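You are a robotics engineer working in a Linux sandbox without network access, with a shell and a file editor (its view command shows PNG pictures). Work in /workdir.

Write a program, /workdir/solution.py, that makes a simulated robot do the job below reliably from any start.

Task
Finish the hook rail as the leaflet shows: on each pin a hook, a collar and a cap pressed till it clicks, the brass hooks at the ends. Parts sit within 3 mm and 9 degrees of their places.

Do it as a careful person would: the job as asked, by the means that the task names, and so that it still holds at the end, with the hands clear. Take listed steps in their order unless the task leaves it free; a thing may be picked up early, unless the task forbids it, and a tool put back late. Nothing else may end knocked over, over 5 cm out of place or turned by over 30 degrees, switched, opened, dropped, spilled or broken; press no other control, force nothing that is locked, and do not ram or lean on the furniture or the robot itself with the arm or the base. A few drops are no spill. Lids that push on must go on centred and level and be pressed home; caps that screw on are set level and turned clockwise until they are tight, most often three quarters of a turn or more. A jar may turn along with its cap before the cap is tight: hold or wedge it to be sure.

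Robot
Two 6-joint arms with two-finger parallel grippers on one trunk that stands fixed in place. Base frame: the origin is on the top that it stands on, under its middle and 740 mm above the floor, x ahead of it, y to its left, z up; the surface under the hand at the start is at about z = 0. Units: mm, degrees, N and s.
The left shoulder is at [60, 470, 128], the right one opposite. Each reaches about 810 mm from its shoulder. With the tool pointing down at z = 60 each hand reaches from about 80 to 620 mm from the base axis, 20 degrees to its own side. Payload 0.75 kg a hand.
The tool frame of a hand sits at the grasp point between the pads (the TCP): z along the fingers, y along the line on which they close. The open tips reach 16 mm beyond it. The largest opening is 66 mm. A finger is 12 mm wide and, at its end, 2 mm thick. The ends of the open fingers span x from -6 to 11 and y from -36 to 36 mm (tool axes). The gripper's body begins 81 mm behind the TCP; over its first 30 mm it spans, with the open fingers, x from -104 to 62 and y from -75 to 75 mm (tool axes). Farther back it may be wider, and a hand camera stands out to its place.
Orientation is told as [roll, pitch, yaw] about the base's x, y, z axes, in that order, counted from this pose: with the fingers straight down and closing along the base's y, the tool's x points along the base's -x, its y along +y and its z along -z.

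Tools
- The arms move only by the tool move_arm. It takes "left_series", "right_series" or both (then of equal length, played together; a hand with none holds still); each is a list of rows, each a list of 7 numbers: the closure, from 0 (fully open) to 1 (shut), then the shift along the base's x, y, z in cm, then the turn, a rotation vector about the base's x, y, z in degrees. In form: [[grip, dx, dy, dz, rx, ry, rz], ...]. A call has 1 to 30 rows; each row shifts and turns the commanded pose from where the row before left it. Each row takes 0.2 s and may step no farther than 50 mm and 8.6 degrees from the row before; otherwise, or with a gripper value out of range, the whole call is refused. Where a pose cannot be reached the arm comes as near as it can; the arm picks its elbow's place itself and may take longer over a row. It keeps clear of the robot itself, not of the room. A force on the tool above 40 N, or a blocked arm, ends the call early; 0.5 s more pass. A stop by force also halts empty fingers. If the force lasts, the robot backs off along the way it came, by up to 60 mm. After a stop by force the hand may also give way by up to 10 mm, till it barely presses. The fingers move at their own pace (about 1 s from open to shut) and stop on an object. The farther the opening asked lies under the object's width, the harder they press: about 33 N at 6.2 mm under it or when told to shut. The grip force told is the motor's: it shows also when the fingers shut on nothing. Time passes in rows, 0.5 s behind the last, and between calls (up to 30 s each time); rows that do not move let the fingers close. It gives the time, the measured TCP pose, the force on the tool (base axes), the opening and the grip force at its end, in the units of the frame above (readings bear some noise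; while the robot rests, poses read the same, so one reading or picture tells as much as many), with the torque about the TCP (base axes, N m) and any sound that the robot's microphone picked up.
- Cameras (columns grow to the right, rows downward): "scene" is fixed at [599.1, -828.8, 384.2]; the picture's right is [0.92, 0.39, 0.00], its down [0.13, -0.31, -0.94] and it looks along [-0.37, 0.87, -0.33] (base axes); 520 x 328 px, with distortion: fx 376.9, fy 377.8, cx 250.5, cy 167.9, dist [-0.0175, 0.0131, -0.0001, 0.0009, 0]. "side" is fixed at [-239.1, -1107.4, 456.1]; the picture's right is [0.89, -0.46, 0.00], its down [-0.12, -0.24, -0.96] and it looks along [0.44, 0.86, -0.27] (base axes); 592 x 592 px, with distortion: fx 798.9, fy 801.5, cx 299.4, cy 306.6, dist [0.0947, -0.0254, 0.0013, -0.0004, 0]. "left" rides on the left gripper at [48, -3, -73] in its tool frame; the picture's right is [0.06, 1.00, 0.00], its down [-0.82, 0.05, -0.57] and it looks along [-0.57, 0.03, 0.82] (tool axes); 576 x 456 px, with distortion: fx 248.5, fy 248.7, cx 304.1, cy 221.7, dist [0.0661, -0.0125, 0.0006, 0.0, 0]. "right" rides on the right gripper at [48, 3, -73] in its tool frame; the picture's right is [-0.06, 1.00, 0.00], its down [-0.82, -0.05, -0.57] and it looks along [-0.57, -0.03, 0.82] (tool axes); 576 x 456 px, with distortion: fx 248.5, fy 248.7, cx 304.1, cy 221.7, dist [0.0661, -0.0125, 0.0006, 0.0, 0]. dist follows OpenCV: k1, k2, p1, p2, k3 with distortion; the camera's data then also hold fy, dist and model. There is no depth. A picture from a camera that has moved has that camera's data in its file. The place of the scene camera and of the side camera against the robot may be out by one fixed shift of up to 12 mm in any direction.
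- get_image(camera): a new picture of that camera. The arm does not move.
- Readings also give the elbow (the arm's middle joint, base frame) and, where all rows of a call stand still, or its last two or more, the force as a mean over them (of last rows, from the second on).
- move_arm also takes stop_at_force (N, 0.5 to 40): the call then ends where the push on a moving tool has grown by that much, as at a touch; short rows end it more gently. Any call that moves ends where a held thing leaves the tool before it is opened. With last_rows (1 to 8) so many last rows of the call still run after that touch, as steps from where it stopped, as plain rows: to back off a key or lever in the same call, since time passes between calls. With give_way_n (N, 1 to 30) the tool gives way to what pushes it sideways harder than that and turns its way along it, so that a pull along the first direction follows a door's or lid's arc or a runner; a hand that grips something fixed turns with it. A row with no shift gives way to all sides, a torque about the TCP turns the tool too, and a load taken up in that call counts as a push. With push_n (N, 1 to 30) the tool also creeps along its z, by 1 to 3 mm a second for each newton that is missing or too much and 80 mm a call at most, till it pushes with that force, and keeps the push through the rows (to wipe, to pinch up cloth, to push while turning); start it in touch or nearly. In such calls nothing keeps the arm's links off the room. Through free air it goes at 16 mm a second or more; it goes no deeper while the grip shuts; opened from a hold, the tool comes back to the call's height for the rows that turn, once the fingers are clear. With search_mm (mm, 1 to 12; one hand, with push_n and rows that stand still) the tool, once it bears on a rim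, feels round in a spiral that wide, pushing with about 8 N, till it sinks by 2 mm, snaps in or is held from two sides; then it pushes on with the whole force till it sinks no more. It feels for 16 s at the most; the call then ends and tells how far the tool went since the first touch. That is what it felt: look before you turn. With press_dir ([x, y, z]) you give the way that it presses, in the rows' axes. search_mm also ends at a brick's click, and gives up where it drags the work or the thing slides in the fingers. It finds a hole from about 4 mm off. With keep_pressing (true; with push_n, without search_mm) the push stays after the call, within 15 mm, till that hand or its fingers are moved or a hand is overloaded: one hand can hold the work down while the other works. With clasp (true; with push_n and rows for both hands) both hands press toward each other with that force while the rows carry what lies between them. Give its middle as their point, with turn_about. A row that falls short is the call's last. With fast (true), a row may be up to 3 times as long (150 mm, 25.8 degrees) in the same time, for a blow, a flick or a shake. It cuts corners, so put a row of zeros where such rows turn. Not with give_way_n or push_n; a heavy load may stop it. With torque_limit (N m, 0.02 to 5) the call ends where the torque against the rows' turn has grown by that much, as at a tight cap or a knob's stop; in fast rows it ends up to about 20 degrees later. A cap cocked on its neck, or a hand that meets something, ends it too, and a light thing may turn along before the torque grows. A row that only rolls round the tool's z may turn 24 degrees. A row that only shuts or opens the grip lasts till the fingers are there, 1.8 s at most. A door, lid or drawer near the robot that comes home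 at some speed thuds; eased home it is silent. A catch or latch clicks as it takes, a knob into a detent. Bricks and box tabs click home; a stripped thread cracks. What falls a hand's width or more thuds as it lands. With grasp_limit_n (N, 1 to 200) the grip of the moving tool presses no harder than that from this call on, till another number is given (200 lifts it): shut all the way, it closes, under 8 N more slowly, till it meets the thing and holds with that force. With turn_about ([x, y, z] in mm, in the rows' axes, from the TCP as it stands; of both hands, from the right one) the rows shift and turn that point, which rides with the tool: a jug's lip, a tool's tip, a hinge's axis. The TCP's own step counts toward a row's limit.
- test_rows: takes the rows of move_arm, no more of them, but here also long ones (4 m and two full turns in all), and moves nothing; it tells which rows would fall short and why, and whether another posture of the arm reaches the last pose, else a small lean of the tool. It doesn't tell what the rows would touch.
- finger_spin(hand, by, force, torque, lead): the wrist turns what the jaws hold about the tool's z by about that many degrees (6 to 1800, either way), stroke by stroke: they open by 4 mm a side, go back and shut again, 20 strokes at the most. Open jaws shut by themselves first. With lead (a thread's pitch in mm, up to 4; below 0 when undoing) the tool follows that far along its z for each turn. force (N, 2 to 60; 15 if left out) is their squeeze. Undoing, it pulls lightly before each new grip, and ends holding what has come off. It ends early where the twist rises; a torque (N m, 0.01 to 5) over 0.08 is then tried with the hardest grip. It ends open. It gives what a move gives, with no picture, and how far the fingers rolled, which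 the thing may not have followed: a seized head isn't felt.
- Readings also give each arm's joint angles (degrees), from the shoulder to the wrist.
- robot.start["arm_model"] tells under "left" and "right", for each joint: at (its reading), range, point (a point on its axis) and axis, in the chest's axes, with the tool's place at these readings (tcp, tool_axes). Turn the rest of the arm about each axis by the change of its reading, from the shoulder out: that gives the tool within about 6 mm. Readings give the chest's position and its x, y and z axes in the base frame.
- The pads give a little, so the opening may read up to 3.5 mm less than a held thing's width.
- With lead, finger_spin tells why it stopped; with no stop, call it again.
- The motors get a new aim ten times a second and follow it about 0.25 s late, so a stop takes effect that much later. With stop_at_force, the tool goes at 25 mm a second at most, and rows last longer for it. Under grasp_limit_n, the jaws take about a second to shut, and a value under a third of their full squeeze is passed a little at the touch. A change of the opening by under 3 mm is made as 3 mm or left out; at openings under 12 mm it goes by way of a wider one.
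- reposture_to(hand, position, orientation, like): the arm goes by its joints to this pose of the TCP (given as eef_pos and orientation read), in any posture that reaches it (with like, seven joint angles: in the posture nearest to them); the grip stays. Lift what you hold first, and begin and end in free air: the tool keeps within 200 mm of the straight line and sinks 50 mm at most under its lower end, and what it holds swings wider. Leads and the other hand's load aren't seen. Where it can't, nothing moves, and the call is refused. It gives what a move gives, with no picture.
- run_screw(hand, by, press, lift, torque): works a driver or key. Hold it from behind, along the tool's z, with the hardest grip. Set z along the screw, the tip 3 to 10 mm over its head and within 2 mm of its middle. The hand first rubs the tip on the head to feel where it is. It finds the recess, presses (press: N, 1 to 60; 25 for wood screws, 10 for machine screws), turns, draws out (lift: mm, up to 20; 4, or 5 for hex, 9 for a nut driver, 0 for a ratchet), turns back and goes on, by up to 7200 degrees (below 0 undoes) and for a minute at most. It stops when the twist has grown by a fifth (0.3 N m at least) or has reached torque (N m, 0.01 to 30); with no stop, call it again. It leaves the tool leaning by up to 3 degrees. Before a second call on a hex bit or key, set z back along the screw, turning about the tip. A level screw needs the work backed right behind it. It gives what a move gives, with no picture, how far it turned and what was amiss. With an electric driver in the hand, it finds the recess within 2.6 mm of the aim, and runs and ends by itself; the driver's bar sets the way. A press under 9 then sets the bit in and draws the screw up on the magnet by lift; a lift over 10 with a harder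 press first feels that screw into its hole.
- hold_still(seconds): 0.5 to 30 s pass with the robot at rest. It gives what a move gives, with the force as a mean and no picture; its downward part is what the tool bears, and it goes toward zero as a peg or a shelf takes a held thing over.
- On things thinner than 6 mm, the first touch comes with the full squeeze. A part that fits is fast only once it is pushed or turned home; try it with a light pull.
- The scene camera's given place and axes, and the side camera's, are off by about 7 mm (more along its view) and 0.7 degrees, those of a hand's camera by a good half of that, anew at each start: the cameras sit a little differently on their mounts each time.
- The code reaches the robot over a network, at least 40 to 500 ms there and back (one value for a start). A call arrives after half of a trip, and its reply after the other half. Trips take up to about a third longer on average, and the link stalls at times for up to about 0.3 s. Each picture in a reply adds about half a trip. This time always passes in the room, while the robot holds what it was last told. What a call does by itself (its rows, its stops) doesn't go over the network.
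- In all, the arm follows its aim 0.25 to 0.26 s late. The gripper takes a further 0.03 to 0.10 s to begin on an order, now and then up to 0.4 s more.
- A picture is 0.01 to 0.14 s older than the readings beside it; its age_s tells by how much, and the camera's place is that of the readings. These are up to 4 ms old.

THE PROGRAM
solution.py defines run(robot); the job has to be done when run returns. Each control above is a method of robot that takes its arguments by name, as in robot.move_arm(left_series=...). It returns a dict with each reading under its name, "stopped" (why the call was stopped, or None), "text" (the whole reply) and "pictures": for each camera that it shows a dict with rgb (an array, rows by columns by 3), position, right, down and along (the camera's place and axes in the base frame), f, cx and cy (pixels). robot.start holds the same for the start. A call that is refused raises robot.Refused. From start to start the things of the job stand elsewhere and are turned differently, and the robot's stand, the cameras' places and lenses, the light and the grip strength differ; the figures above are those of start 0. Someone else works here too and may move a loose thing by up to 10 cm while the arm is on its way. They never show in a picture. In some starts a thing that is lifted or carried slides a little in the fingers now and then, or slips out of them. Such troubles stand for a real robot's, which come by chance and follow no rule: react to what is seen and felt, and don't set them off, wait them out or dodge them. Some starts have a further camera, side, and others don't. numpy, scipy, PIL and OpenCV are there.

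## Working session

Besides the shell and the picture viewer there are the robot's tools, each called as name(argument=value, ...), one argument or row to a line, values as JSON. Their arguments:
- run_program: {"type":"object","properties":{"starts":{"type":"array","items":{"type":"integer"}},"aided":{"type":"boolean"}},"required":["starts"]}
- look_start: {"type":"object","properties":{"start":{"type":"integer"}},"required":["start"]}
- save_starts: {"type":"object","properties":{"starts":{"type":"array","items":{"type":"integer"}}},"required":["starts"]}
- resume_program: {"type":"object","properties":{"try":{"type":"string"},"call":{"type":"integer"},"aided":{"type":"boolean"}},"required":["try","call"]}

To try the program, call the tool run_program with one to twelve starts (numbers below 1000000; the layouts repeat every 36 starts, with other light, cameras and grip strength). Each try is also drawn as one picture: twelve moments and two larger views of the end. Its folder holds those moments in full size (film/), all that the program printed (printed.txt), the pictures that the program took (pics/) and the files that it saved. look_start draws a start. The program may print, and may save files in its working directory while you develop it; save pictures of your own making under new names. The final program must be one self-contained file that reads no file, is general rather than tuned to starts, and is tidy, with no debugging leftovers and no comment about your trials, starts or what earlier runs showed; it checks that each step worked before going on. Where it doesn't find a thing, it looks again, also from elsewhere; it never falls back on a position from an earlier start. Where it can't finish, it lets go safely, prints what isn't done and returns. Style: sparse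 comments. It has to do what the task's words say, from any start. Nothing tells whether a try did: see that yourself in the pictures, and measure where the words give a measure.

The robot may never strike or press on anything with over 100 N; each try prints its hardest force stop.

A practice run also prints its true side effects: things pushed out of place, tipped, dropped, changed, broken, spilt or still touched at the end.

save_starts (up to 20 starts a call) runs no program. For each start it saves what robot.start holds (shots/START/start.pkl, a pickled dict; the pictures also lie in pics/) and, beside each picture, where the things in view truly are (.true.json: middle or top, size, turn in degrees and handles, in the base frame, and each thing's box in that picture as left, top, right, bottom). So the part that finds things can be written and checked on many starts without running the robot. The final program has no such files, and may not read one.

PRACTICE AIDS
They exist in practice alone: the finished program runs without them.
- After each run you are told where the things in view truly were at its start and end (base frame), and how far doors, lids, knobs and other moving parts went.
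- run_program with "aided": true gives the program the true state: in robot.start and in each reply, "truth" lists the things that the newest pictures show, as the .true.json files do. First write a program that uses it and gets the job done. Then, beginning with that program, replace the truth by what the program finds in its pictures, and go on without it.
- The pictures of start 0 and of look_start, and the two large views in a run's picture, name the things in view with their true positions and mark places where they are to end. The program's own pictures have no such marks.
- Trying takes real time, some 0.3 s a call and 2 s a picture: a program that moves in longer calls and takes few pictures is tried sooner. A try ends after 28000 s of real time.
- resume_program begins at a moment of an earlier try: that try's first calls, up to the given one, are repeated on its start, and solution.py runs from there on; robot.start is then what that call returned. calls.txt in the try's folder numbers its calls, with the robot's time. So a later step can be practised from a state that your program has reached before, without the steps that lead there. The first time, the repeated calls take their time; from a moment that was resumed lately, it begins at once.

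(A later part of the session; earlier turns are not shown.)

```bash
cd /workdir; cat src/d_shapes.py src/e_bench.py
```

```text
def resample(nodes, spacing, lengths=None):
    """Evenly spaced points on a polyline, and the stretch that each lies on."""
    if lengths is None:
        lengths = np.linalg.norm(np.diff(nodes, axis=0), axis=1)
    run = np.r_[0, np.cumsum(lengths)]
    count = max(int(run[-1] / spacing), 8)
    at = (np.arange(count) + 0.5) * run[-1] / count
    points = np.array([np.interp(at, run, column) for column in nodes.T]).T
    return points, np.searchsorted(run, at) - 1


def scale_at(view, point):
    return view.focal[0] / max((point - view.pose.p) @ view.pose.R[:, 2], 30.0)


def yawed(count, *rotations):
    return [about(2, 2 * np.pi * k / count) @ R for R in rotations for k in range(count)]


class Hook:
    """A wire loop. Its origin lies under the middle of the eye; the foot runs along -x."""
    FOOT = [[3.8, 0], [3.3, 1.9], [1.9, 3.3], [0, 3.8], [-2, 3.35], [-6.45, 2.2], [-12, 4.23], [-30, 4.23]]
    skin, seat, width, crown = 1.1, 1.0, 10.7, 1.1
    hold = Pose([-36, 0, 18.5], np.diag([1.0, -1.0, -1.0]))

    def __init__(self, name, arm, topples):
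        self.name, self.topples = name, np.radians(topples)
        half = np.r_[np.c_[self.FOOT, np.full(len(self.FOOT), self.skin)], arm]
        nodes = np.r_[half, half[-2::-1] * [1, -1, 1]]
        self.points, stretch = resample(nodes, 2.2)
        self.tangents = unit(np.diff(nodes, axis=0))[stretch]
        self.middle = (self.points.min(0) + self.points.max(0)) / 2
        self.arm = np.array(arm) * [1, 0, 1]
        self.resting = yawed(36, np.eye(3), about(0, np.pi / 2), about(0, -np.pi / 2))
        self.leaning = yawed(24, *[about(1, a) @ about(0, b) for a in np.radians([-100, -70, -35, -17, 0, 17, 35])
                                   for b in np.radians([-110, -90, -70, -25, 0, 25, 70, 90, 110])])

    def pinches(self, R):
        """Ways to take it: middle, closing axis, width and the points that each pad may touch."""
        def both(points):
            return np.array([points, points], float)
        low, high = self.arm[1:3]
        along, across = unit(high - low), np.array([0, 2.0, 0])
        knee = low + 8 * along
        ends = np.array([[[4.9, 0, 1.1]], [self.arm[0] - [1.1, 0, 0]]])
        return [([-35, 0, 9], [0, 1, 0], self.width, both([[-35, 0, 6], [-36.5, 0, 12]])),
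                ([-36, 0, 19], [0, 1, 0], self.width, both([low])),
                (ends.mean((0, 1)), unit([1, 0, -0.07]), 43.0, ends),
                ([-18, 0, 1.1], UP, 2.2, both([[-18, 0, 1.1] + across, [-18, 0, 1.1] - across])),
                (knee, np.cross(along, [0, 1, 0]), 2.2, both([knee + across, knee - across]))]

    def tilts(self, ups):
        """Angles from standing and from lying, for upward directions in its own axes."""
        return np.arccos(np.clip(ups[:, 2], -1, 1)), np.arccos(np.clip(np.abs(ups[:, 1]), 0, 1))

    def wires(self, view, scale):
        size = 2 * max(int(3.5 * scale), 3) + 1
        if (self.name, size) not in view.maps:
            image = view.yellow if self is BRASS else -view.warm
            image = cv2.morphologyEx(blur(image, 0.5), cv2.MORPH_TOPHAT, disc(size))
            view.maps[self.name, size] = blur(image, size / 11) / 0.08
        return view.maps[self.name, size]

    def traces(self, view, pose, offsets, shifts=0):
        """Model points, lines across them in the picture and the evidence along those lines."""
        scale = scale_at(view, pose(self.middle))
        pixels = view.project(pose(self.points))
        along = view.project(pose(self.points + self.tangents)) - pixels
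        normals = unit(along)[:, ::-1] * [-1, 1]
        clear = (np.linalg.norm(along, axis=1) > 0.35 * scale) & view.sees(pose(self.points))
        lines = pixels[clear, None] + normals[clear, None] * offsets[:, None] + shifts
        return self.points[clear], lines, sample(self.wires(view, scale), lines)

    def looks(self, view, pose):
        colour = view.stains[1] if self is BRASS else view.grey
        pixels = view.project(pose(self.points))
        return min(np.clip(sample(colour, pixels[view.shows(pixels)]), 0, 1).sum() / 12, 1.0)

    def paint(self, mask, view, pose, value, border):
        width = 2 * (border + self.skin) * scale_at(view, pose(self.middle))
        cv2.polylines(mask, [np.round(view.project(pose(self.points))).astype(np.int32)], True, value, int(width))


class Round:
    """A body of revolution about z, given by radii and heights, with its base at the origin."""
    skin, width = 0.0, 15.0

    def __init__(self, name, profile, seat=0.0, topples=0.0, reach=0.0):
        self.name, self.seat, self.topples = name, seat, np.radians(topples)
        self.hold = Pose([-3.25, 0, reach], np.diag([1.0, -1.0, -1.0]))
        self.wall, self.crown = profile[1][1], profile[-1][1]
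        self.points = np.vstack([self.ring(r, z) for r, z in profile])
        self.middle = np.array([0, 0, self.crown / 2])
        self.domed = len(profile) > 2
        self.resting = [np.eye(3)] + yawed(16, about(1, np.pi / 2))
        self.resting += [DOWN] + yawed(8, about(1, 2.75)) if self.domed else []
        self.leaning = yawed(16, *[about(1, a) for a in np.radians([20, 45, 70, 110, 135])])

    @staticmethod
    def ring(radius, z):
        angles = np.arange(36) * np.pi / 18
        return np.c_[radius * np.cos(angles), radius * np.sin(angles), np.full(36, z)]

    def pinches(self, R):
        middle, ring = np.array([0, 0, self.wall / 2]), self.ring(1, 0)
        line = np.outer([2, self.wall / 2, self.wall - 2], UP)
        rolled = [about(2, roll) @ unit(np.cross(R[2], UP)) for roll in np.radians([0, -13, 13, -26, 26])]
        axes = ring[:18:2] if abs(R[2, 2]) > 0.95 else rolled
        face = self.middle + ring[::6] * (0.1 if self.domed else 2.5)
        return ([(middle, axis, self.width, np.array([line, line])) for axis in axes]
                + [(self.middle, UP, self.crown, np.array([face, face]))])

    def tilts(self, ups):
        angles = np.arccos(np.clip(ups[:, 2] if self.domed else np.abs(ups[:, 2]), -1, 1))
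        return angles, np.abs(angles - np.pi / 2)

    def outline(self, view, pose, cloud, offsets, shifts):
        pixels = view.project(pose(cloud))
        hull = cv2.convexHull(pixels.astype(np.float32), returnPoints=False).ravel()
        hull = np.r_[hull, hull[0]]
        sides = np.diff(pixels[hull], axis=0)
        lengths = np.linalg.norm(sides, axis=1) + 1e-6
        points, stretch = resample(cloud[hull], 1.3 * scale_at(view, pose.p), lengths)
        pixels = view.project(pose(points))
        clear = view.sees(pose(points))
        normals = (unit(sides)[stretch][:, ::-1] * [1, -1])[clear, None]
        lines = pixels[clear, None] + normals * offsets[:, None] + shifts
        return points[clear], lines, lambda image: sample(image, lines + normals) - sample(image, lines - normals)

    def traces(self, view, pose, offsets, shifts=0):
        facing = unit(view.pose.p - pose(self.middle)) @ pose.R[:, 2]
        if self.domed:
            face, holed = 0.0, facing < -0.6
            points, lines, rise = self.outline(view, pose, self.points, offsets, shifts)
            found = [(points, lines, (rise(view.red) - 0.3 * rise(view.bright)) / 0.06)]
        else:
            face, holed = self.crown * (facing > 0), abs(facing) > 0.6
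            cloud = self.ring(7.5, face) if abs(pose.R[2, 2]) > 0.7 else self.points
            points, lines, rise = self.outline(view, pose, cloud, offsets, shifts)
            found = [(points, lines, (rise(view.warm) + 0.15 * np.abs(rise(view.bright))) / 0.06)]
        if holed:
            points, lines, rise = self.outline(view, pose, self.ring(2.5, face), offsets, shifts)
            found.append((points, lines, rise(view.bright) / 0.25))
        return [np.concatenate(column) for column in zip(*found)]

    def looks(self, view, pose):
        """Grey inside, cream or metal by its kind, and with a hole just where one should show."""
        facing = unit(view.pose.p - pose(self.middle)) @ pose.R[:, 2]
        face = not self.domed and abs(pose.R[2, 2]) > 0.7
        cloud = self.ring(7.5, self.crown * (facing > 0)) if face else self.points
        inside = np.zeros(view.light.shape, np.uint8)
        pixels = view.project(pose(cloud))
        fill_hull(inside, 0.8 * pixels + 0.2 * pixels.mean(0), 1, 0)
        inside = inside > view.hidden
        if inside.sum() < 15 or np.percentile(view.bright[inside], 80) < view.dim:
            return 0.0
        fill = min(view.grey[inside].mean() / (0.7 if self.domed or face else 0.5), 1.0)
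        metal = np.clip((np.percentile(view.bluish[inside], 80) - 0.1) / 0.035, 0, 1)
        size = 2 * int(3.5 * scale_at(view, pose.p)) + 3
        if ("holes", size) not in view.maps:
            view.maps["holes", size] = cv2.morphologyEx(view.bright, cv2.MORPH_BLACKHAT, disc(size))
        hole = np.clip(view.maps["holes", size][inside].max() / 0.3 - 1, 0, 1)
        opening = -facing if self.domed else abs(facing)
        odd = hole if opening < 0.4 else 1 - hole if opening > 0.8 else 0.0
        return fill * (1 - 0.2 * (metal if self.domed else 1 - metal)) * (1 - 0.35 * odd)

    def paint(self, mask, view, pose, value, border):
        fill_hull(mask, view.project(pose(self.points)), value, border * scale_at(view, pose.p))


STEEL = Hook("steel hook", [[-37, 4.23, 7.8], [-36, 4.23, 19.1], [-24, 4.23, 34.4], [-22.2, 0, 37.5]], 20)
BRASS = Hook("brass hook", [[-36.4, 4.23, 8.7], [-35.5, 4.23, 29.1], [-23.5, 4.23, 52.3], [-21.6, 0, 55.8]], 11)
COLLAR = Round("collar", [(7.5, 0), (7.5, 9)], 3.2, 59, 18.0)
CAP = Round("cap", [(7.5, 0), (7.5, 11.5), (6.5, 13.4), (4.5, 15), (2, 15.9), (0, 16)], 13.0, 45, 19.0)
PIN, STUD = Round("pin", [(2.5, 0), (2.5, 21)]), Round("stud", [(2.5, 0), (2.5, 6)])


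def moved(shape, pose, x):
    """The pose shifted by x[:3] and turned by x[3:] about the middle of the shape."""
    R = turn(x[3:]) @ pose.R
    return Pose(pose(shape.middle) + x[:3] - R @ shape.middle, R)


def crests(shape, view, pose, reach):
    """For each model point the nearest strong evidence: pixel, normal, strength and distance."""
    offsets = np.arange(-reach - 1, reach + 1.01, 0.5)
    points, lines, evidence = shape.traces(view, pose, offsets)
    before, here, after = evidence[:, :-2], evidence[:, 1:-1], evidence[:, 2:]
    liking = np.sqrt(np.clip(here, 0, None)) * np.exp(-(offsets[1:-1] / reach) ** 2 / 2)
    best = np.where((here >= before) & (here >= after), liking, -1).argmax(1)
    a, b, c = (m[np.arange(len(best)), best] for m in (before, here, after))
    distance = offsets[best + 1] + 0.25 * np.clip((c - a) / (2 * b - a - c + 1e-9), -1, 1)
    normals = unit(lines[:, -1] - lines[:, 0])
    strength = np.clip(1.5 * b - 0.5, 0, 1) * ((b >= a) & (b >= c))
    return points, lines[:, len(offsets) // 2] + normals * distance[:, None], normals, strength, distance


def align(shape, views, pose, covariance, reaches=(3.0, 2.0, 1.2, 0.8)):
    """Fits the pose at which the shape appears in each view; covariance ties these together.
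    Gives the poses, the share of the model that each view bears out, and the prior's protest."""
    information = np.linalg.inv(covariance)
    x, steps = np.zeros((len(views), 6)), [0.01] * 3 + [1e-3] * 3
    for reach in np.repeat(reaches, 2):
        normal, pull, shares = information.copy(), -information @ x.ravel(), []
        for k, view in enumerate(views):
            scale = scale_at(view, pose(shape.middle))
            span = np.ceil(max(reach * scale, 1.5) * 2) / 2
            points, pixels, normals, strength, distance = crests(shape, view, moved(shape, pose, x[k]), span)
            r, J = slopes(lambda y: ((view.project(moved(shape, pose, y)(points)) - pixels) * normals).sum(1),
                          x[k], steps)
            w = strength / (1 + (2 * r / span) ** 2) ** 2 / 0.6 ** 2
            swell = w / (w.sum() + 1 / 0.5 ** 2)
            weighted = J * w[:, None] - np.outer(swell, w @ J)
            block = np.s_[6 * k:6 * k + 6]
            normal[block, block] += J.T @ weighted
            pull[block] -= weighted.T @ r
            close = np.exp(-(distance / (0.6 + 0.3 * scale)) ** 2 / 2)
            shares.append((strength * close).sum() / max(len(points), 25))
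        x += np.linalg.solve(normal, pull).reshape(-1, 6)
    return [moved(shape, pose, y) for y in x], np.array(shares), x.ravel() @ information @ x.ravel()


class Part:
    def __init__(self, shape, pose, score=1.0, shares=()):
        self.shape, self.pose, self.score, self.shares = shape, pose, score, shares
        self.failures, self.checked = 0, False

    @property
    def middle(self):
        return self.pose(self.shape.middle)

    @property
    def points(self):
        return self.pose(self.shape.points)

    @property
    def rank(self):
        return self.score * (1.25 if isinstance(self.shape, Hook) else 1.0)

    def overlaps(self, other):
        if (self.shape is BRASS) != (other.shape is BRASS):
            return False
        small, large = (other, self) if isinstance(self.shape, Hook) else (self, other)
        if isinstance(small.shape, Hook):
            return np.linalg.norm(small.middle - large.middle) < 20
        if isinstance(large.shape, Round):
            return np.linalg.norm((small.middle - large.middle)[:2]) < 12
        return np.linalg.norm(large.points - small.middle, axis=1).min() < 7


class Bench:
    """The fixed things round the rail, and a relief of all that a hand has to clear."""
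    BLOCKS = ((-170, 150, 440, BOARD_TOP), (-38, 38, 120, 30.0), (-26, 26, 206, RAIL_TOP + 1))
    LEAFLET, WALL = (170.0, 210.0, 0.55, 275.0), 375.0
    CORNER, CELL = np.array([-380.0, -760.0]), 2.0

    def __init__(self, rail, shoulders):
        self.frame = rail.shifted([0, 0, -RAIL_TOP])
        grid = np.stack(np.meshgrid(np.arange(400), np.arange(760), indexing="ij"), -1) * self.CELL + self.CORNER
        x, y = grid[..., 0], grid[..., 1]
        self.cells = self.frame(np.dstack([grid, np.zeros_like(x)]))
        foot, half, slope, top = self.LEAFLET
        self.fixed = np.maximum(self.floor(self.cells), np.clip((x - foot) / slope + 4, 0, top) * (np.abs(y) < half))
        self.fixed[x > self.WALL] = 900
        for shoulder in shoulders:
            self.fixed[np.linalg.norm((self.cells - shoulder)[..., :2], axis=-1) < 105] = 200
        self.open = ndi.binary_erosion((self.fixed <= self.floor(self.cells)) & (y < 600), iterations=2)
        self.cloth, self.tint, self.parts = np.zeros(x.shape), {}, []

    def floor(self, points, grown=0.0):
        local = self.frame.inv()(points)
        x, y, z = local[..., 0], np.abs(local[..., 1]), np.zeros(local.shape[:-1])
        for near, far, half, top in self.BLOCKS:
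            z = np.where((x > near - grown) & (x < far + grown) & (y < half + grown), top, z)
        return z

    def index(self, points):
        cells = np.round((self.frame.inv()(points)[..., :2] - self.CORNER) / self.CELL).astype(int)
        return tuple(np.moveaxis(np.clip(cells, 0, np.array(self.fixed.shape) - 1), -1, 0))

    def relief(self, parts):
        heights = self.fixed.astype(np.float32)
        depth = ndi.distance_transform_edt(ndi.binary_opening(self.cloth > 0, iterations=4)) * self.CELL
        heights = np.maximum(heights, np.clip(depth - 6, 0, 45).astype(np.float32))
        for part in parts:
            np.maximum.at(heights, self.index(part.points), part.points[:, 2] + part.shape.skin)
        return heights

    def study(self, view):
        """Marks in a view the open bench top and what is greyer or yellower than its wood."""
        width, height = view.size
        pixels = np.stack(np.meshgrid(np.arange(0, width, 4), np.arange(0, height, 4)), -1) + 1.5
        points, top = view.on_level(pixels, 12.0), view.pose.p[2]
        seen = np.linalg.norm((points - view.pose.p)[..., :2], axis=-1) < 1.25 * top
        seen &= self.open[self.index(points)]
        for level in np.arange(40, top - 40, 30.0):
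            seen &= self.fixed[self.index(view.on_level(pixels, level))] < level
        shown, red, yellow = seen & view.shows(pixels), blur(view.red, 0.8), blur(view.yellow, 0.8)
        board = shown & (self.floor(points, -15.0) == BOARD_TOP) & (self.floor(points, 25.0) == BOARD_TOP)
        if board.sum() > 1000 or view.side not in self.tint:
            self.tint[view.side] = [np.median(sample(image, pixels)[board]) for image in (red, yellow)]
        red, yellow = red - self.tint[view.side][0], yellow - self.tint[view.side][1]
        view.grey = np.clip(np.minimum((-red - 0.055) / 0.035, (-yellow - 0.015) / 0.03), 0, 1)
        view.bluish = -red
        size = disc(int(7500 / top) | 1)
        pale, golden = (cv2.morphologyEx(image, cv2.MORPH_TOPHAT, size) for image in (-blur(view.warm, 0.8), yellow))
        view.stains = np.minimum(pale / 0.07, 2.5 * view.grey), np.minimum(golden / 0.09, yellow / 0.07)
        green = sample(((red < -0.135) & (yellow > -0.035)).astype(np.float32), pixels) > 0.9
        green = ndi.binary_opening(green & (self.floor(points, 10.0) == 0), iterations=2)
        green = ndi.binary_closing(np.pad(green, 4, "edge"), iterations=4)[4:-4, 4:-4]
        near = np.linalg.norm((self.cells - view.pose.p)[..., :2], axis=-1) < top
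        at = (view.project(self.cells[near] + 12 * UP).T[::-1] - 1.5) / 4
        self.cloth[near] += ndi.map_coordinates(shown * (2.0 * green - 1), at, order=0)
        view.dim = np.median(sample(view.bright, pixels)[shown]) - 0.5 if shown.any() else 0.0
        view.free = cv2.resize((seen & ~green).astype(np.uint8), (width, height)) & (view.hidden == 0)
        view.bench = self

    def note(self, calibration, view, ignored):
        """Brings the list of loose parts up to date with a picture."""
        self.study(view)
        self.parts = [part for part in self.parts if not gone(part, view)]
        for found in spot_parts(calibration, self, view, ignored):
            twins = [part for part in self.parts if part.overlaps(found)]
            if all(found.rank > 0.8 * part.rank for part in twins):
                self.enter(found)

    def enter(self, found):
        twins = [part for part in self.parts if part.overlaps(found)]
        found.failures = max([found.failures] + [part.failures for part in twins])
        found.checked |= any(part.checked and part.shape is found.shape for part in twins)
        self.parts = [part for part in self.parts if part not in twins] + [found]

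    def settle(self, shape, R, middle):
        """The pose in which the shape, turned so, rests with its middle over that place."""
        points = (shape.points - shape.middle) @ R.T + middle
        lift = (self.floor(points, -4.0) - points[:, 2]).max() + shape.skin
        return Pose(middle + lift * UP - R @ shape.middle, R)


def gone(part, view):
    """Whether the picture shows bare bench where the part should be."""
    if view.sees(part.points).mean() < 0.9:
        return False
    place = np.zeros(view.light.shape, np.uint8)
    part.shape.paint(place, view, part.pose, 1, 4.0)
    area = (view.stains[part.shape is BRASS][place > 0] > 1).sum() / scale_at(view, part.middle) ** 2
    return view.free[place > 0].mean() > 0.9 and area < 10


def guesses(bench, shape, view, pixel, radius, rotations, count):
    """The resting poses near a pixel that fit the picture best."""
    anchor = view.on_level(pixel, 20.0)
    scale = scale_at(view, anchor)
    steps = np.arange(-radius, radius + 0.1, 1.3) * scale
    shifts = np.stack(np.meshgrid(steps, steps), -1).reshape(-1, 2)
    level, found = bench.floor(anchor), []
    for R in rotations:
        height = shape.skin - ((shape.points - shape.middle) @ R[2]).min()
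        pose = Pose(view.on_level(pixel, level + height) - R @ shape.middle, R)
        evidence = shape.traces(view, pose, np.zeros(1), shifts)[2]
        scores = np.clip(evidence, 0, 1).sum(0) / max(len(evidence), 25)
        found.append((scores.max() + 0.2 * isinstance(shape, Round) * (R[2, 2] > 0.9), R, pixel + shifts[scores.argmax()], height))
    poses = []
    for _, R, centre, height in sorted(found, key=lambda guess: -guess[0]):
        for level in {0.0, BOARD_TOP, float(bench.floor(view.on_level(centre, RAIL_TOP + height)))}:
            middle = view.on_level(centre, level + height)
            for _ in range(3):
                middle = view.on_level(centre, bench.settle(shape, R, middle)(shape.middle)[2])
            pose = Pose(middle - R @ shape.middle, R)
            axes = np.s_[:, 2:] if isinstance(shape, Round) else np.s_[:, :]
            if all(np.linalg.norm(other(shape.middle) - middle) > 6 or np.abs(other.R - R)[axes].max() > 0.45
                   for other in poses):
                poses.append(pose)
        if len(poses) >= count:
            break
    return poses


def likeness(shape, view, pose):
    """How well a part accounts for the stain round it, and has the colour of its kind."""
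    inner, outer = np.zeros((2, *view.light.shape), np.uint8)
    shape.paint(inner, view, pose, 1, 1.5)
    shape.paint(outer, view, pose, 1, 7.0 if isinstance(shape, Hook) else 12.0)
    stain = view.stains[shape is BRASS]
    if isinstance(shape, Round):
        stain = np.maximum(stain, 1.7 * view.grey * view.free)
    stain = np.clip(stain[outer > view.hidden] - 0.7, 0, 1)
    explained = stain[inner[outer > view.hidden] > 0].sum() / (stain.sum() + 3)
    return (0.4 + 0.6 * explained) * shape.looks(view, pose)


def rate(calibration, shape, views, pose, loose=False):
    """The part as it appears in the last view, scored by how well the views bear it out."""
    spread = np.r_[4, 4, 4, 0.25, 0.25, 0.25] if loose else np.r_[4, 4, 0.4, 0.02, 0.02, 0.2]
    poses, shares, protest = align(shape, views, pose, calibration.apparent(views, pose(shape.middle), spread))
    shares *= [likeness(shape, view, seen) for view, seen in zip(views, poses)]
    unusual = 0.06 * (pose.R[2, 2] < 0.9) + loose * (0.08 if isinstance(shape, Hook) else 0.15)
    return Part(shape, poses[-1], shares.mean() - 0.004 * protest - unusual, shares)


def spot_parts(calibration, bench, view, ignored):
    """All parts that one picture shows, apart from the ignored ones."""
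    free, found = view.free.copy(), []
    for part in ignored:
        part.shape.paint(free, view, part.pose, 0, 4.0)
    for stain, shapes in zip(view.stains, ((STEEL, COLLAR, CAP), (BRASS,))):
        mask = free & (stain > 1)
        for _ in range(12):
            labels, count = ndi.label(cv2.dilate(mask, disc(int(1600 / view.pose.p[2]) | 1)))
            if not count:
                break
            blob = labels == np.bincount(labels[mask > 0]).argmax()
            pixels = np.argwhere(blob & (mask > 0))[:, ::-1]
            pixel = (pixels.min(0) + pixels.max(0)) / 2
            scale = scale_at(view, view.on_level(pixel, 20.0))
            area, extent = len(pixels) / scale ** 2, np.ptp(pixels, axis=0).max() / scale
            if area < 20:
                break
            parts = [rate(calibration, shape, [view], pose) for shape in shapes if extent < 110
                     for pose in guesses(bench, shape, view, pixel,
                                         22 if isinstance(shape, Hook) else max(6, extent / 2), shape.resting, 3)]
            best = max(parts, key=lambda part: part.rank, default=None)
            if best and best.rank > 0.2:
                found.append(best)
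                best.shape.paint(mask, view, best.pose, 0, 5.0)
            if mask[blob].sum() > 0.8 * len(pixels):
                mask[blob] = 0
    return found


def identify(calibration, bench, views, hint):
    """The part that the views show where the hinted one is thought to lie, however it rests."""
    shapes = (BRASS,) if hint.shape is BRASS else (STEEL, COLLAR, CAP)
    parts = []
    for loose in (False, True)[:len(views)]:
        for shape in shapes:
            radius = 22 if isinstance(shape, Hook) else 9
            for view in views:
                poses = guesses(bench, shape, view, view.project(hint.middle), radius,
                                shape.leaning if loose else shape.resting, 6)
                parts += [rate(calibration, shape, views, pose, loose) for pose in poses]
        best = max(parts, key=lambda part: part.rank)
        if best.score > 0.7:
            break
    return best
```

```bash
cd /workdir; cat src/f_arm.py src/g_planner.py
```

```text
class Trouble(Exception):
    """A move or a step did not come out as it should."""


class Slack:
    """Learns how far each joint's aim has to lead the joint against sag and friction.
    Per joint: sag, friction, friction under load, and local changes of sag and friction;
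    then the offset between the aim as reckoned here and the robot's own."""
    PRIOR = np.radians([[0, 0.15, 0], [-0.13, 0.5, 0.08], [-0.11, 0.3, 0.08],
                        [0, 0.22, 0], [0, 0.2, 0], [0, 0.18, 0]])
    SPREAD = np.radians([[0, 0.06, 0], [0.03, 0.12, 0.02], [0.05, 0.15, 0.02],
                         [0, 0.06, 0], [0, 0.06, 0], [0, 0.06, 0]])
    LOCAL = np.radians([[0.12, 0.05], [0.2, 0.1], [0.22, 0.12], [0.12, 0.05], [0.15, 0.05], [0.15, 0.05]])
    OFFSET = np.r_[1.5, 1.5, 4.0, np.radians([1.0, 1.0, 0.3])]

    def __init__(self, chain):
        self.chain = chain
        self.x = np.r_[self.PRIOR.ravel(), np.zeros(18)]
        self.P = np.diag(np.r_[self.SPREAD.ravel(), self.LOCAL.ravel(), self.OFFSET] ** 2)

    def terms(self, q, way):
        g, H = self.chain.weights(q), np.zeros((6, 36))
        for j in range(6):
            H[j, 3 * j:3 * j + 3] = g[j], way[j], way[j] * abs(g[j])
            H[j, 18 + 2 * j:20 + 2 * j] = 1, way[j]
        H[:, 30:] = np.linalg.pinv(self.chain.jacobian(q))
        H[:, 33:] = H[:, 33:] @ self.chain.forward(q).R
        return H

    def lead(self, q, way):
        return self.terms(q, way) @ self.x

    def forget(self, travel):
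        keep = np.ones(36)
        keep[18:30] = np.repeat(np.exp(-0.03 - np.degrees(travel + 0.3 * travel.max()) / 12), 2)
        self.x *= keep
        self.P *= np.outer(keep, keep)
        self.P[18:30, 18:30] += np.diag((1 - keep[18:30] ** 2) * self.LOCAL.ravel() ** 2)

    def lose_offset(self):
        self.x[30:], self.P[30:], self.P[:, 30:] = 0, 0, 0
        self.P[30:, 30:] = np.diag((2 * self.OFFSET) ** 2)

    def learn(self, q, way, lead, noise):
        H = self.terms(q, way)
        for j in np.flatnonzero(way):
            spread = H[j] @ self.P @ H[j] + noise[j] ** 2
            miss = lead[j] - H[j] @ self.x
            gain = self.P @ H[j] / max(spread, miss ** 2 / 9)
            self.x += gain * miss
            self.P -= np.outer(gain, H[j] @ self.P)


class Arm:
    OPEN = 66.0
    GIVE = np.radians(0.16) / 1000

    def __init__(self, robot, side, calibration):
        self.robot, self.side, self.calibration = robot, side, calibration
        self.chain = calibration.chains[side]
        self.slack = Slack(self.chain)
        self.closure, self.heard = 0.0, ""
        self.take(robot.start)
        self.aim = self.read.shifted([0, 0, 8])

    def take(self, reply):
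        R = Rotation.from_euler("xyz", reply[self.side + "_orientation"], degrees=True).as_matrix()
        self.read = Pose(reply[self.side + "_eef_pos"], R @ DOWN)
        self.q = self.chain.inverse(self.read)
        self.gap = reply[self.side + "_finger_gap"]
        self.reply = reply

    @property
    def pose(self):
        return self.calibration.tool(self.side, self.q)

    def joints(self, pose):
        return self.calibration.joints(self.side, pose)

    def margin(self, pose):
        return self.chain.margin(self.joints(pose))

    def jacobian(self, q, point):
        J = self.chain.jacobian(q + self.calibration.bias(self.side, q))
        J[:3] += np.cross(J[3:].T, self.calibration.tool(self.side, q).R @ point).T
        return J

    def look(self):
        view = View(self.robot.get_image(camera=self.side)["pictures"][self.side], self.side, self.q, self.gap)
        self.calibration.place(view)
        return view

    def play(self, aims):
        rows = []
        for aim in aims:
            step = aim.minus(self.aim)
            n = int(max(np.linalg.norm(step[:3]) / 48, np.degrees(np.linalg.norm(step[3:])) / 8.3)) + 1
            rows += [[self.closure, *(step[:3] / n / 10), *np.degrees(step[3:] / n)]] * n
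            self.aim = aim
        for batch in np.array_split(rows, (len(rows) + 29) // 30):
            self.take(self.robot.move_arm(**{self.side + "_series": batch.tolist()}))
            self.heard += str(self.reply.get("heard") or "")
            if self.reply["stopped"]:
                self.slack.lose_offset()
                self.aim = self.chain.forward(self.q + self.slack.lead(self.q, np.zeros(6)))
                raise Trouble(self.reply["stopped"])

    def follow(self, path, free=True):
        """Runs through the joint angles, then eases the aims back so that the joints stay put."""
        self.slack.forget(np.abs(np.diff([self.q, *path], axis=0)).sum(0))
        aims, last, way, pace = [], self.q, np.zeros(6), np.zeros(6)
        for q in path:
            moving = np.abs(q - last) > np.radians(0.02)
            way, pace = np.where(moving, np.sign(q - last), way), np.abs(q - last)
            last = np.where(moving, q, last)
            lead = self.slack.lead(q, way)
            aims.append(self.chain.forward(q + lead))
        self.play(aims + aims[-1:] * 2 + [self.chain.forward(q + self.slack.lead(q, 0 * way))])
        if free:
            self.slack.learn(self.q, way, q + lead - self.q, np.radians(0.05) + 0.02 * pace)

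    def line(self, q0, q1, step):
        a, b = self.chain.forward(q0), self.chain.forward(q1)
        swing = max(np.abs(q1 - q0)[3:].max(), np.linalg.norm(b.minus(a)[3:]))
        n = int(max(np.linalg.norm(b.p - a.p) / step, np.degrees(swing) / 7.5)) + 1
        path = []
        for t in np.arange(1, n + 1) / n:
            mixed = q0 + t * (q1 - q0)
            q = self.chain.inverse(Pose(a.p + t * (b.p - a.p), self.chain.forward(mixed).R))
            path.append(q if self.chain.margin(q) > -2 and abs(q[5] - mixed[5]) < 1 else mixed)
        return path

    def go(self, *poses, step=35.0, free=True):
        path = [self.q]
        for pose in poses:
            path += self.line(path[-1], self.joints(pose), step)
        self.follow(path[1:], free)

    def ease(self, goal, point=(0, 0, 0), joints=(1, 3, 4, 5), step=4.0, free=True):
        """Brings a point of the tool to its place in the goal with few joints, for less stick-slip."""
        q, joints = self.q.copy(), list(joints)
        weights = np.r_[1, 1, float(1 in joints), 5, 5, 50]
        for _ in range(3):
            tool = self.calibration.tool(self.side, q)
            J = self.jacobian(q, point)
            miss = np.r_[goal(point) - tool(point), goal.minus(tool)[3:]]
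            q[joints] += np.linalg.lstsq(J[:, joints] * weights[:, None], miss * weights, rcond=None)[0]
        if np.abs(q - self.q)[5] < np.radians(0.3):
            q[5] = self.q[5]
        n = int(np.linalg.norm(goal(point) - self.pose(point)) / step) + 1
        self.follow([self.q + (q - self.q) * t / n for t in range(1, n + 1)], free)

    def trim(self, goal, point=(0, 0, 0), within=0.3, height=1.0):
        for _ in range(5):
            miss = goal(point) - self.pose(point)
            lean = np.degrees(np.linalg.norm(goal.minus(self.pose)[3:]))
            if lean > 2.0 or np.hypot(*miss[:2]) > 5:
                self.go(goal, step=8)
            elif abs(miss[2]) > height:
                self.ease(goal, point)
            elif np.hypot(*miss[:2]) > within:
                self.ease(goal, point, (3, 4, 5))
            else:
                break

    def feel_down(self, origin, point, depth, enough, radii):
        """Sinks a point of the tool toward a depth over the origin; while something holds it up
        above the height that is enough, it circles with the wrist. Tells whether it got there."""
        q, J = self.q.copy(), self.jacobian(self.q, point)
        q[1] += (depth - (self.pose(point) - origin)[2]) / J[2, 1]
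        self.follow([(self.q + q) / 2, q], False)
        off = (self.pose(point) - origin)[:2]
        for radius in radii:
            if (self.pose(point) - origin)[2] < enough:
                break
            path = np.tile(q, (11, 1))
            angles = np.arange(11) * np.pi / 5
            path[:, 3:5] += np.linalg.solve(J[:2, 3:5], (radius * np.c_[np.cos(angles), np.sin(angles)] - off).T).T
            self.follow(list(path), False)
        return (self.pose(point) - origin)[2] < enough

    def press(self, q, point, force):
        """Leads the shoulder and the elbow from q by as much as a downward force bends them."""
        bend = -self.GIVE * force * self.jacobian(q, point)[2] * [0, 1, 1, 0, 0, 0]
        self.follow([q + 0.85 * bend, q + bend], False)

    def relax(self):
        self.follow([self.q], False)

    def grip(self, gap):
        self.closure = 1 - gap / self.OPEN
        self.play([self.aim] * 2)


def lofted(sections, spacing):
    """Points on a body that is given by rectangles: z, x from, x to, y from, y to."""
    sections, points = np.array(sections, float), []
    depths = np.linspace(sections[0, 0], sections[-1, 0], int(np.ptp(sections[:, 0]) / spacing) + 2)
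    for z in depths:
        x0, x1, y0, y1 = (np.interp(-z, -sections[:, 0], column) for column in sections.T[1:])
        xs, ys = (np.linspace(a, b, int((b - a) / spacing) + 2) for a, b in ((x0, x1), (y0, y1)))
        points += [(x, y, z) for x in xs for y in ys if z == depths[0] or x in (x0, x1) or y in (y0, y1)]
    return np.array(points)


TIP = lofted([(16, -1.6, 8.1, 0, 2), (-20, -14.5, 15.5, 3.6, 17.5)], 4.5)
LINK = lofted([(-20, -14.5, 15.5, 3.6, 17.5), (-45, -28, 25, 3, 25), (-81, -30, 30, 0, 42)], 16)
BODY = np.vstack([lofted([(-81, -30, 30, -75, 75), (-125, -40, 40, -75, 75), (-150, -45, 45, -45, 45),
                          (-240, -50, 50, -50, 50)], 22),
                  lofted([(-73, 40, 63, -15, 15), (-100, 30, 63, -15, 15)], 16),
                  lofted([(-95, -104, -30, -25, 25), (-125, -118, -30, -25, 25)], 18)])
ATTITUDES = np.array([about(0, roll) @ about(1, pitch) @ DOWN for roll in np.radians([0, -4, 4, -8, 8])
                      for pitch in np.radians(np.arange(-55, 56, 2.5))])


def jaws(points, gap):
    one = points + [0, gap / 2, 0]
    return np.r_[one, one * [1, -1, 1]]


def hull(gap):
    return np.r_[jaws(LINK, gap), BODY]


def pad_margin(points):
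    """How far inside the pad's outline these points of the tool frame lie."""
    x, back = points[..., 0], 16 - points[..., 2]
    return np.min([back, 22 - back, 0.94 * (x + 1.6 + 0.358 * back), 0.98 * (8.1 + 0.205 * back - x)], 0)


def reaches(arm, pose, rise=40.0):
    return min(arm.margin(pose), arm.margin(pose.shifted(rise * UP))) > 4


def leaned(arm, pose, rise=0.0):
    """The pose, leaning outward as far as it takes to reach it, or None."""
    axis = unit(np.cross(pose.p - arm.chain.shoulder, UP))
    poses = (Pose(pose.p, turn(axis * angle) @ pose.R) for angle in np.radians([0, 5, 10, 15, 22, 30]))
    return next((pose for pose in poses if reaches(arm, pose, rise)), None)


class Grasp:
    """A pinch of a part: the tool's pose, the pinched point in the tool and the part in the tool."""

    def __init__(self, part, pose, point, width, opening, cost):
        self.shape, self.pose, self.point, self.held = part.shape, pose, np.array(point), pose.inv() @ part.pose
        self.width, self.opening, self.cost = width, opening, cost
        self.failures = 0

    @property
    def points(self):
        return self.held(self.shape.points)


class Room:
    """Plans grasps, releases and routes that clear the bench and the given parts."""

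    def __init__(self, bench, parts):
        relief = bench.relief(parts)
        self.bench, self.parts = bench, parts
        self.grown = [cv2.dilate(relief, disc(size)) for size in (3, 7, 11)]

    def clearance(self, points, growth):
        return (points[..., 2] - self.grown[growth][self.bench.index(points)]).min(-1)

    def tightness(self, R, places, width, opening):
        """The cost of having the hand at each place; infinite where it would touch something."""
        places = np.reshape(places, (-1, 1, 3))
        far = self.clearance(hull(opening) @ R.T + places, 2)
        if far.max() < 4:
            return np.full(len(far), np.inf)
        tips = np.r_[jaws(TIP, opening), jaws(TIP, width)] @ R.T + places
        near = self.clearance(tips, 0)
        cost = (0.4 * np.clip(2.4 - near, 0, None) + 0.6 * (self.clearance(tips, 1) < 0)
                + 0.3 * (self.clearance(tips, 2) < 0) + 0.04 * np.clip(18 - far, 0, None))
        return np.where((near > 0.5) & (far > 4), cost, np.inf)

    def plain_grasps(self, arm, part):
        """Grasps from straight above, as they are needed to put a part on its pin."""
        shape, found = part.shape, []
        if part.pose.R[2, 2] < 0.98:
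            return found
        yaw = np.arctan2(part.pose.R[1, 0], part.pose.R[0, 0])
        for spin in np.radians(np.arange(0, 360, 15)) if isinstance(shape, Round) else [0.0]:
            level = Part(shape, Pose(part.pose.p, about(2, yaw + spin)))
            pose = level.pose @ shape.hold
            for opening, cost in ((36.0, 0.0), (shape.width + 12, 0.4)) if reaches(arm, pose) else ():
                cost += self.tightness(pose.R, pose.p, shape.width, opening)[0]
                cost += 0.1 * abs(arm.joints(pose)[5] - arm.q[5])
                found.append(Grasp(level, pose, [3.25, 0, 13], shape.width, opening, cost))
        return sorted((grasp for grasp in found if grasp.cost < np.inf), key=lambda grasp: grasp.cost)

    def grasps(self, arm, part):
        """Every way to pinch a part, with the hand leaning as far as there is room."""
        found = []
        points = np.array([(x, 0, z) for x in (-2, 0.5, 3.25, 6, 8.5) for z in (15, 13.5, 12, 10, 7)])
        for centre, axis, width, contacts in part.shape.pinches(part.pose.R):
            axis, centre = part.pose.R @ axis, part.pose(centre)
            if abs(axis[2]) > 0.65:
                continue
            z = unit(axis[2] * axis - UP)
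            for y in (axis, -axis):
                for pitch in np.radians(np.arange(-55, 56, 5)):
                    R = np.c_[np.cross(y, z), y, z] @ about(1, pitch)
                    if not reaches(arm, Pose(centre - R @ points[12], R)):
                        continue
                    margins = pad_margin((part.pose(contacts) - centre) @ R + points[:, None, None]).max(2).min(1)
                    base = np.where(margins > 1.4, 0.5 * np.clip(4 - margins, 0, None), np.inf)
                    base += 0.4 * abs(pitch) + abs(axis[2]) + 0.7 * (width < 6)
                    for opening, cost in ((width + 16, 0.0), (width + 9, 0.5)):
                        costs = base + cost + self.tightness(R, centre - points @ R.T, width, opening)
                        for k in np.argsort(costs)[:3]:
                            if costs[k] < np.inf:
                                found.append(Grasp(part, Pose(centre - R @ points[k], R), points[k],
                                                   width, opening, costs[k]))
        return found

    def landings(self, grasp):
        """Attitudes in which to let go over a flat top, best first:
        cost, the tool's turn, its height over the top and whether the part will stand."""
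        shape, ups = grasp.shape, ATTITUDES[:, 2]
        lowest = (grasp.points @ ups.T).min(0) - shape.skin
        tips = (jaws(TIP[:12], grasp.opening) @ ups.T).min(0)
        heights = np.max([-lowest, 1.2 - tips, 8 - (hull(grasp.opening) @ ups.T).min(0)], 0)
        drops = heights + lowest
        standing, lying = shape.tilts(ups @ grasp.held.R)
        stands = standing < 0.6 * shape.topples
        costs = np.where(stands, 2 * standing / shape.topples, np.where(lying < 0.45, 6 + lying, np.inf))
        costs += drops * np.where(stands, 0.1 / shape.topples, 0.1) + 0.4 * np.arccos(-ups[:, 2])
        costs[drops > 9] = np.inf
        return [(costs[k], ATTITUDES[k], heights[k], stands[k]) for k in np.argsort(costs)[:4] if costs[k] < np.inf]

    def spots(self, taker):
        """Free places on the board with their costs, best where both arms reach."""
        grid = [(x, y, BOARD_TOP) for x in (-135, -110, -85) for y in range(-400, 401, 25)]
        places = self.bench.frame(grid)
        costs = np.abs(places[:, 1]) / 150 + np.abs(np.array(grid)[:, 0] + 110) / 150
        costs += [0 if reaches(taker, hand_down(place + 20 * UP, np.pi), 100.0) else 3 for place in places]
        for part in self.parts:
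            gaps = np.linalg.norm((places[:, None] - part.points[::4])[..., :2], axis=2).min(1)
            costs += np.clip(55 - gaps, 0, None) / 8
        return [(costs[k], places[k]) for k in np.argsort(costs)[:12]]

    def release(self, arm, grasp, taker, spots):
        """Cost and pose of the best release from which the taker can go on."""
        shape, options = grasp.shape, []
        for cost, attitude, height, stands in self.landings(grasp):
            for yaw in np.radians(np.arange(0, 360, 15)):
                R = about(2, yaw) @ attitude
                for extra, place in spots:
                    pose = Pose(place - R @ grasp.held(shape.middle) * [1, 1, 0] + height * UP, R)
                    extra += 0.002 * np.linalg.norm(pose.p - arm.pose.p)
                    rest = R @ grasp.held.R
                    if not stands:
                        toward = rest[:, 2] @ unit((arm.chain.shoulder - place) * [1, 1, 0])
                        extra += 1 - (abs(toward) if shape is COLLAR else toward)
                    elif isinstance(shape, Hook):
                        extra += 0.3 * (1 - rest[0, 0])
                    options.append((cost + extra, pose, stands))
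        best = np.inf, None
        for cost, pose, stands in sorted(options, key=lambda option: option[0]):
            if cost > best[0]:
                break
            if reaches(arm, pose, 70.0):
                if stands and isinstance(shape, Hook):
                    rest = pose @ grasp.held
                    again = Pose(rest.p, about(2, np.arctan2(rest.R[1, 0], rest.R[0, 0]))) @ shape.hold
                    cost += 2 * (taker.margin(again) < 15)
                cost += self.tightness(pose.R, pose.p + 2 * UP, grasp.width, grasp.opening)[0]
                cost += 0.05 * abs(arm.joints(pose)[5] - arm.q[5])
                best = min(best, (cost, pose), key=lambda option: option[0])
        return best

    def restaging(self, arm, part, taker, scatter):
        """The best grasp for setting a part down anew, upright if that can be done, or None."""
        spots, options = self.spots(taker), []
        for grasp in self.grasps(arm, part):
            for cost, *_ in self.landings(grasp)[:1]:
                grasp.cost += scatter()
                options.append((grasp.cost + cost, grasp))
        best = np.inf, None
        for least, grasp in sorted(options, key=lambda option: option[0])[:25]:
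            if least < best[0] - 0.7:
                total = grasp.cost + self.release(arm, grasp, taker, spots)[0]
                best = min(best, (total, grasp), key=lambda option: option[0])
        return best[1]

    def viewpoint(self, arm, point, height, earlier):
        """A pose from which the hand's camera sees a point well, and otherwise than before."""
        options = []
        for yaw in np.radians(np.arange(0, 360, 20)):
            for back in (0.0, 25.0):
                pose = hand_down([*point[:2], height], yaw)
                pose = leaned(arm, pose.shifted(-back * pose.R[:, 0]))
                if pose is None:
                    continue
                sight = unit(pose([48, 0, -73]) - point)
                ray = point - 5 * UP + np.outer(np.arange(2, 90, 2.0), sight)
                cost = 0.5 * (self.bench.fixed[self.bench.index(ray)] > ray[:, 2]).sum()
                cost += self.tightness(pose.R, pose.p - 8 * UP, Arm.OPEN, Arm.OPEN)[0]
                cost += 0.15 * abs(arm.joints(pose)[5] - arm.q[5]) + 3 * (1 + pose.R[2, 2]) + back / 100
                for view in earlier:
                    cost += 4 * max(0.0, 0.4 - np.linalg.norm(sight - unit(view.pose.p - point)))
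                options.append((cost, pose))
        cost, pose = min(options, key=lambda option: option[0], default=(np.inf, None))
        return pose if cost < np.inf else None

    def route(self, arm, goal, load, lowest):
        """Poses that lead up, across and down to the goal, as low as clears everything."""
        cloud = np.r_[jaws(TIP[::3], max(arm.gap, Arm.OPEN * (1 - arm.closure))), hull(arm.gap), load]

        def lifted(pose, level):
            pose = pose.shifted(max(level - pose(cloud)[:, 2].min(), 0) * UP)
            inward = unit((arm.chain.shoulder - pose.p) * [1, 1, 0])
            poses = [pose.shifted(inward * shift) for shift in range(0, 100, 5)]
            return next((pose for pose in poses if arm.margin(pose) > 2), pose)

        def drawn_in(pose):
            return pose.shifted([min(self.bench.frame.p[0] - 30 - pose.p[0], 0), 0, 0])

        best = -np.inf, None
        for level in [level for level in (48, 66, 85, 106, 130, 160) if level >= lowest]:
            first, last = lifted(arm.pose, level), lifted(goal, level)
            for poses in ([first, last], [first, drawn_in(first), drawn_in(last), last]):
                path = [q for a, b in zip(poses, poses[1:]) for q in arm.line(arm.joints(a), arm.joints(b), 15.0)]
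                clear = min(self.clearance(arm.calibration.tool(arm.side, q)(cloud), 2) for q in path)
                best = max(best, (clear, poses), key=lambda option: option[0])
                if clear > 11:
                    return poses
        return best[1]
```

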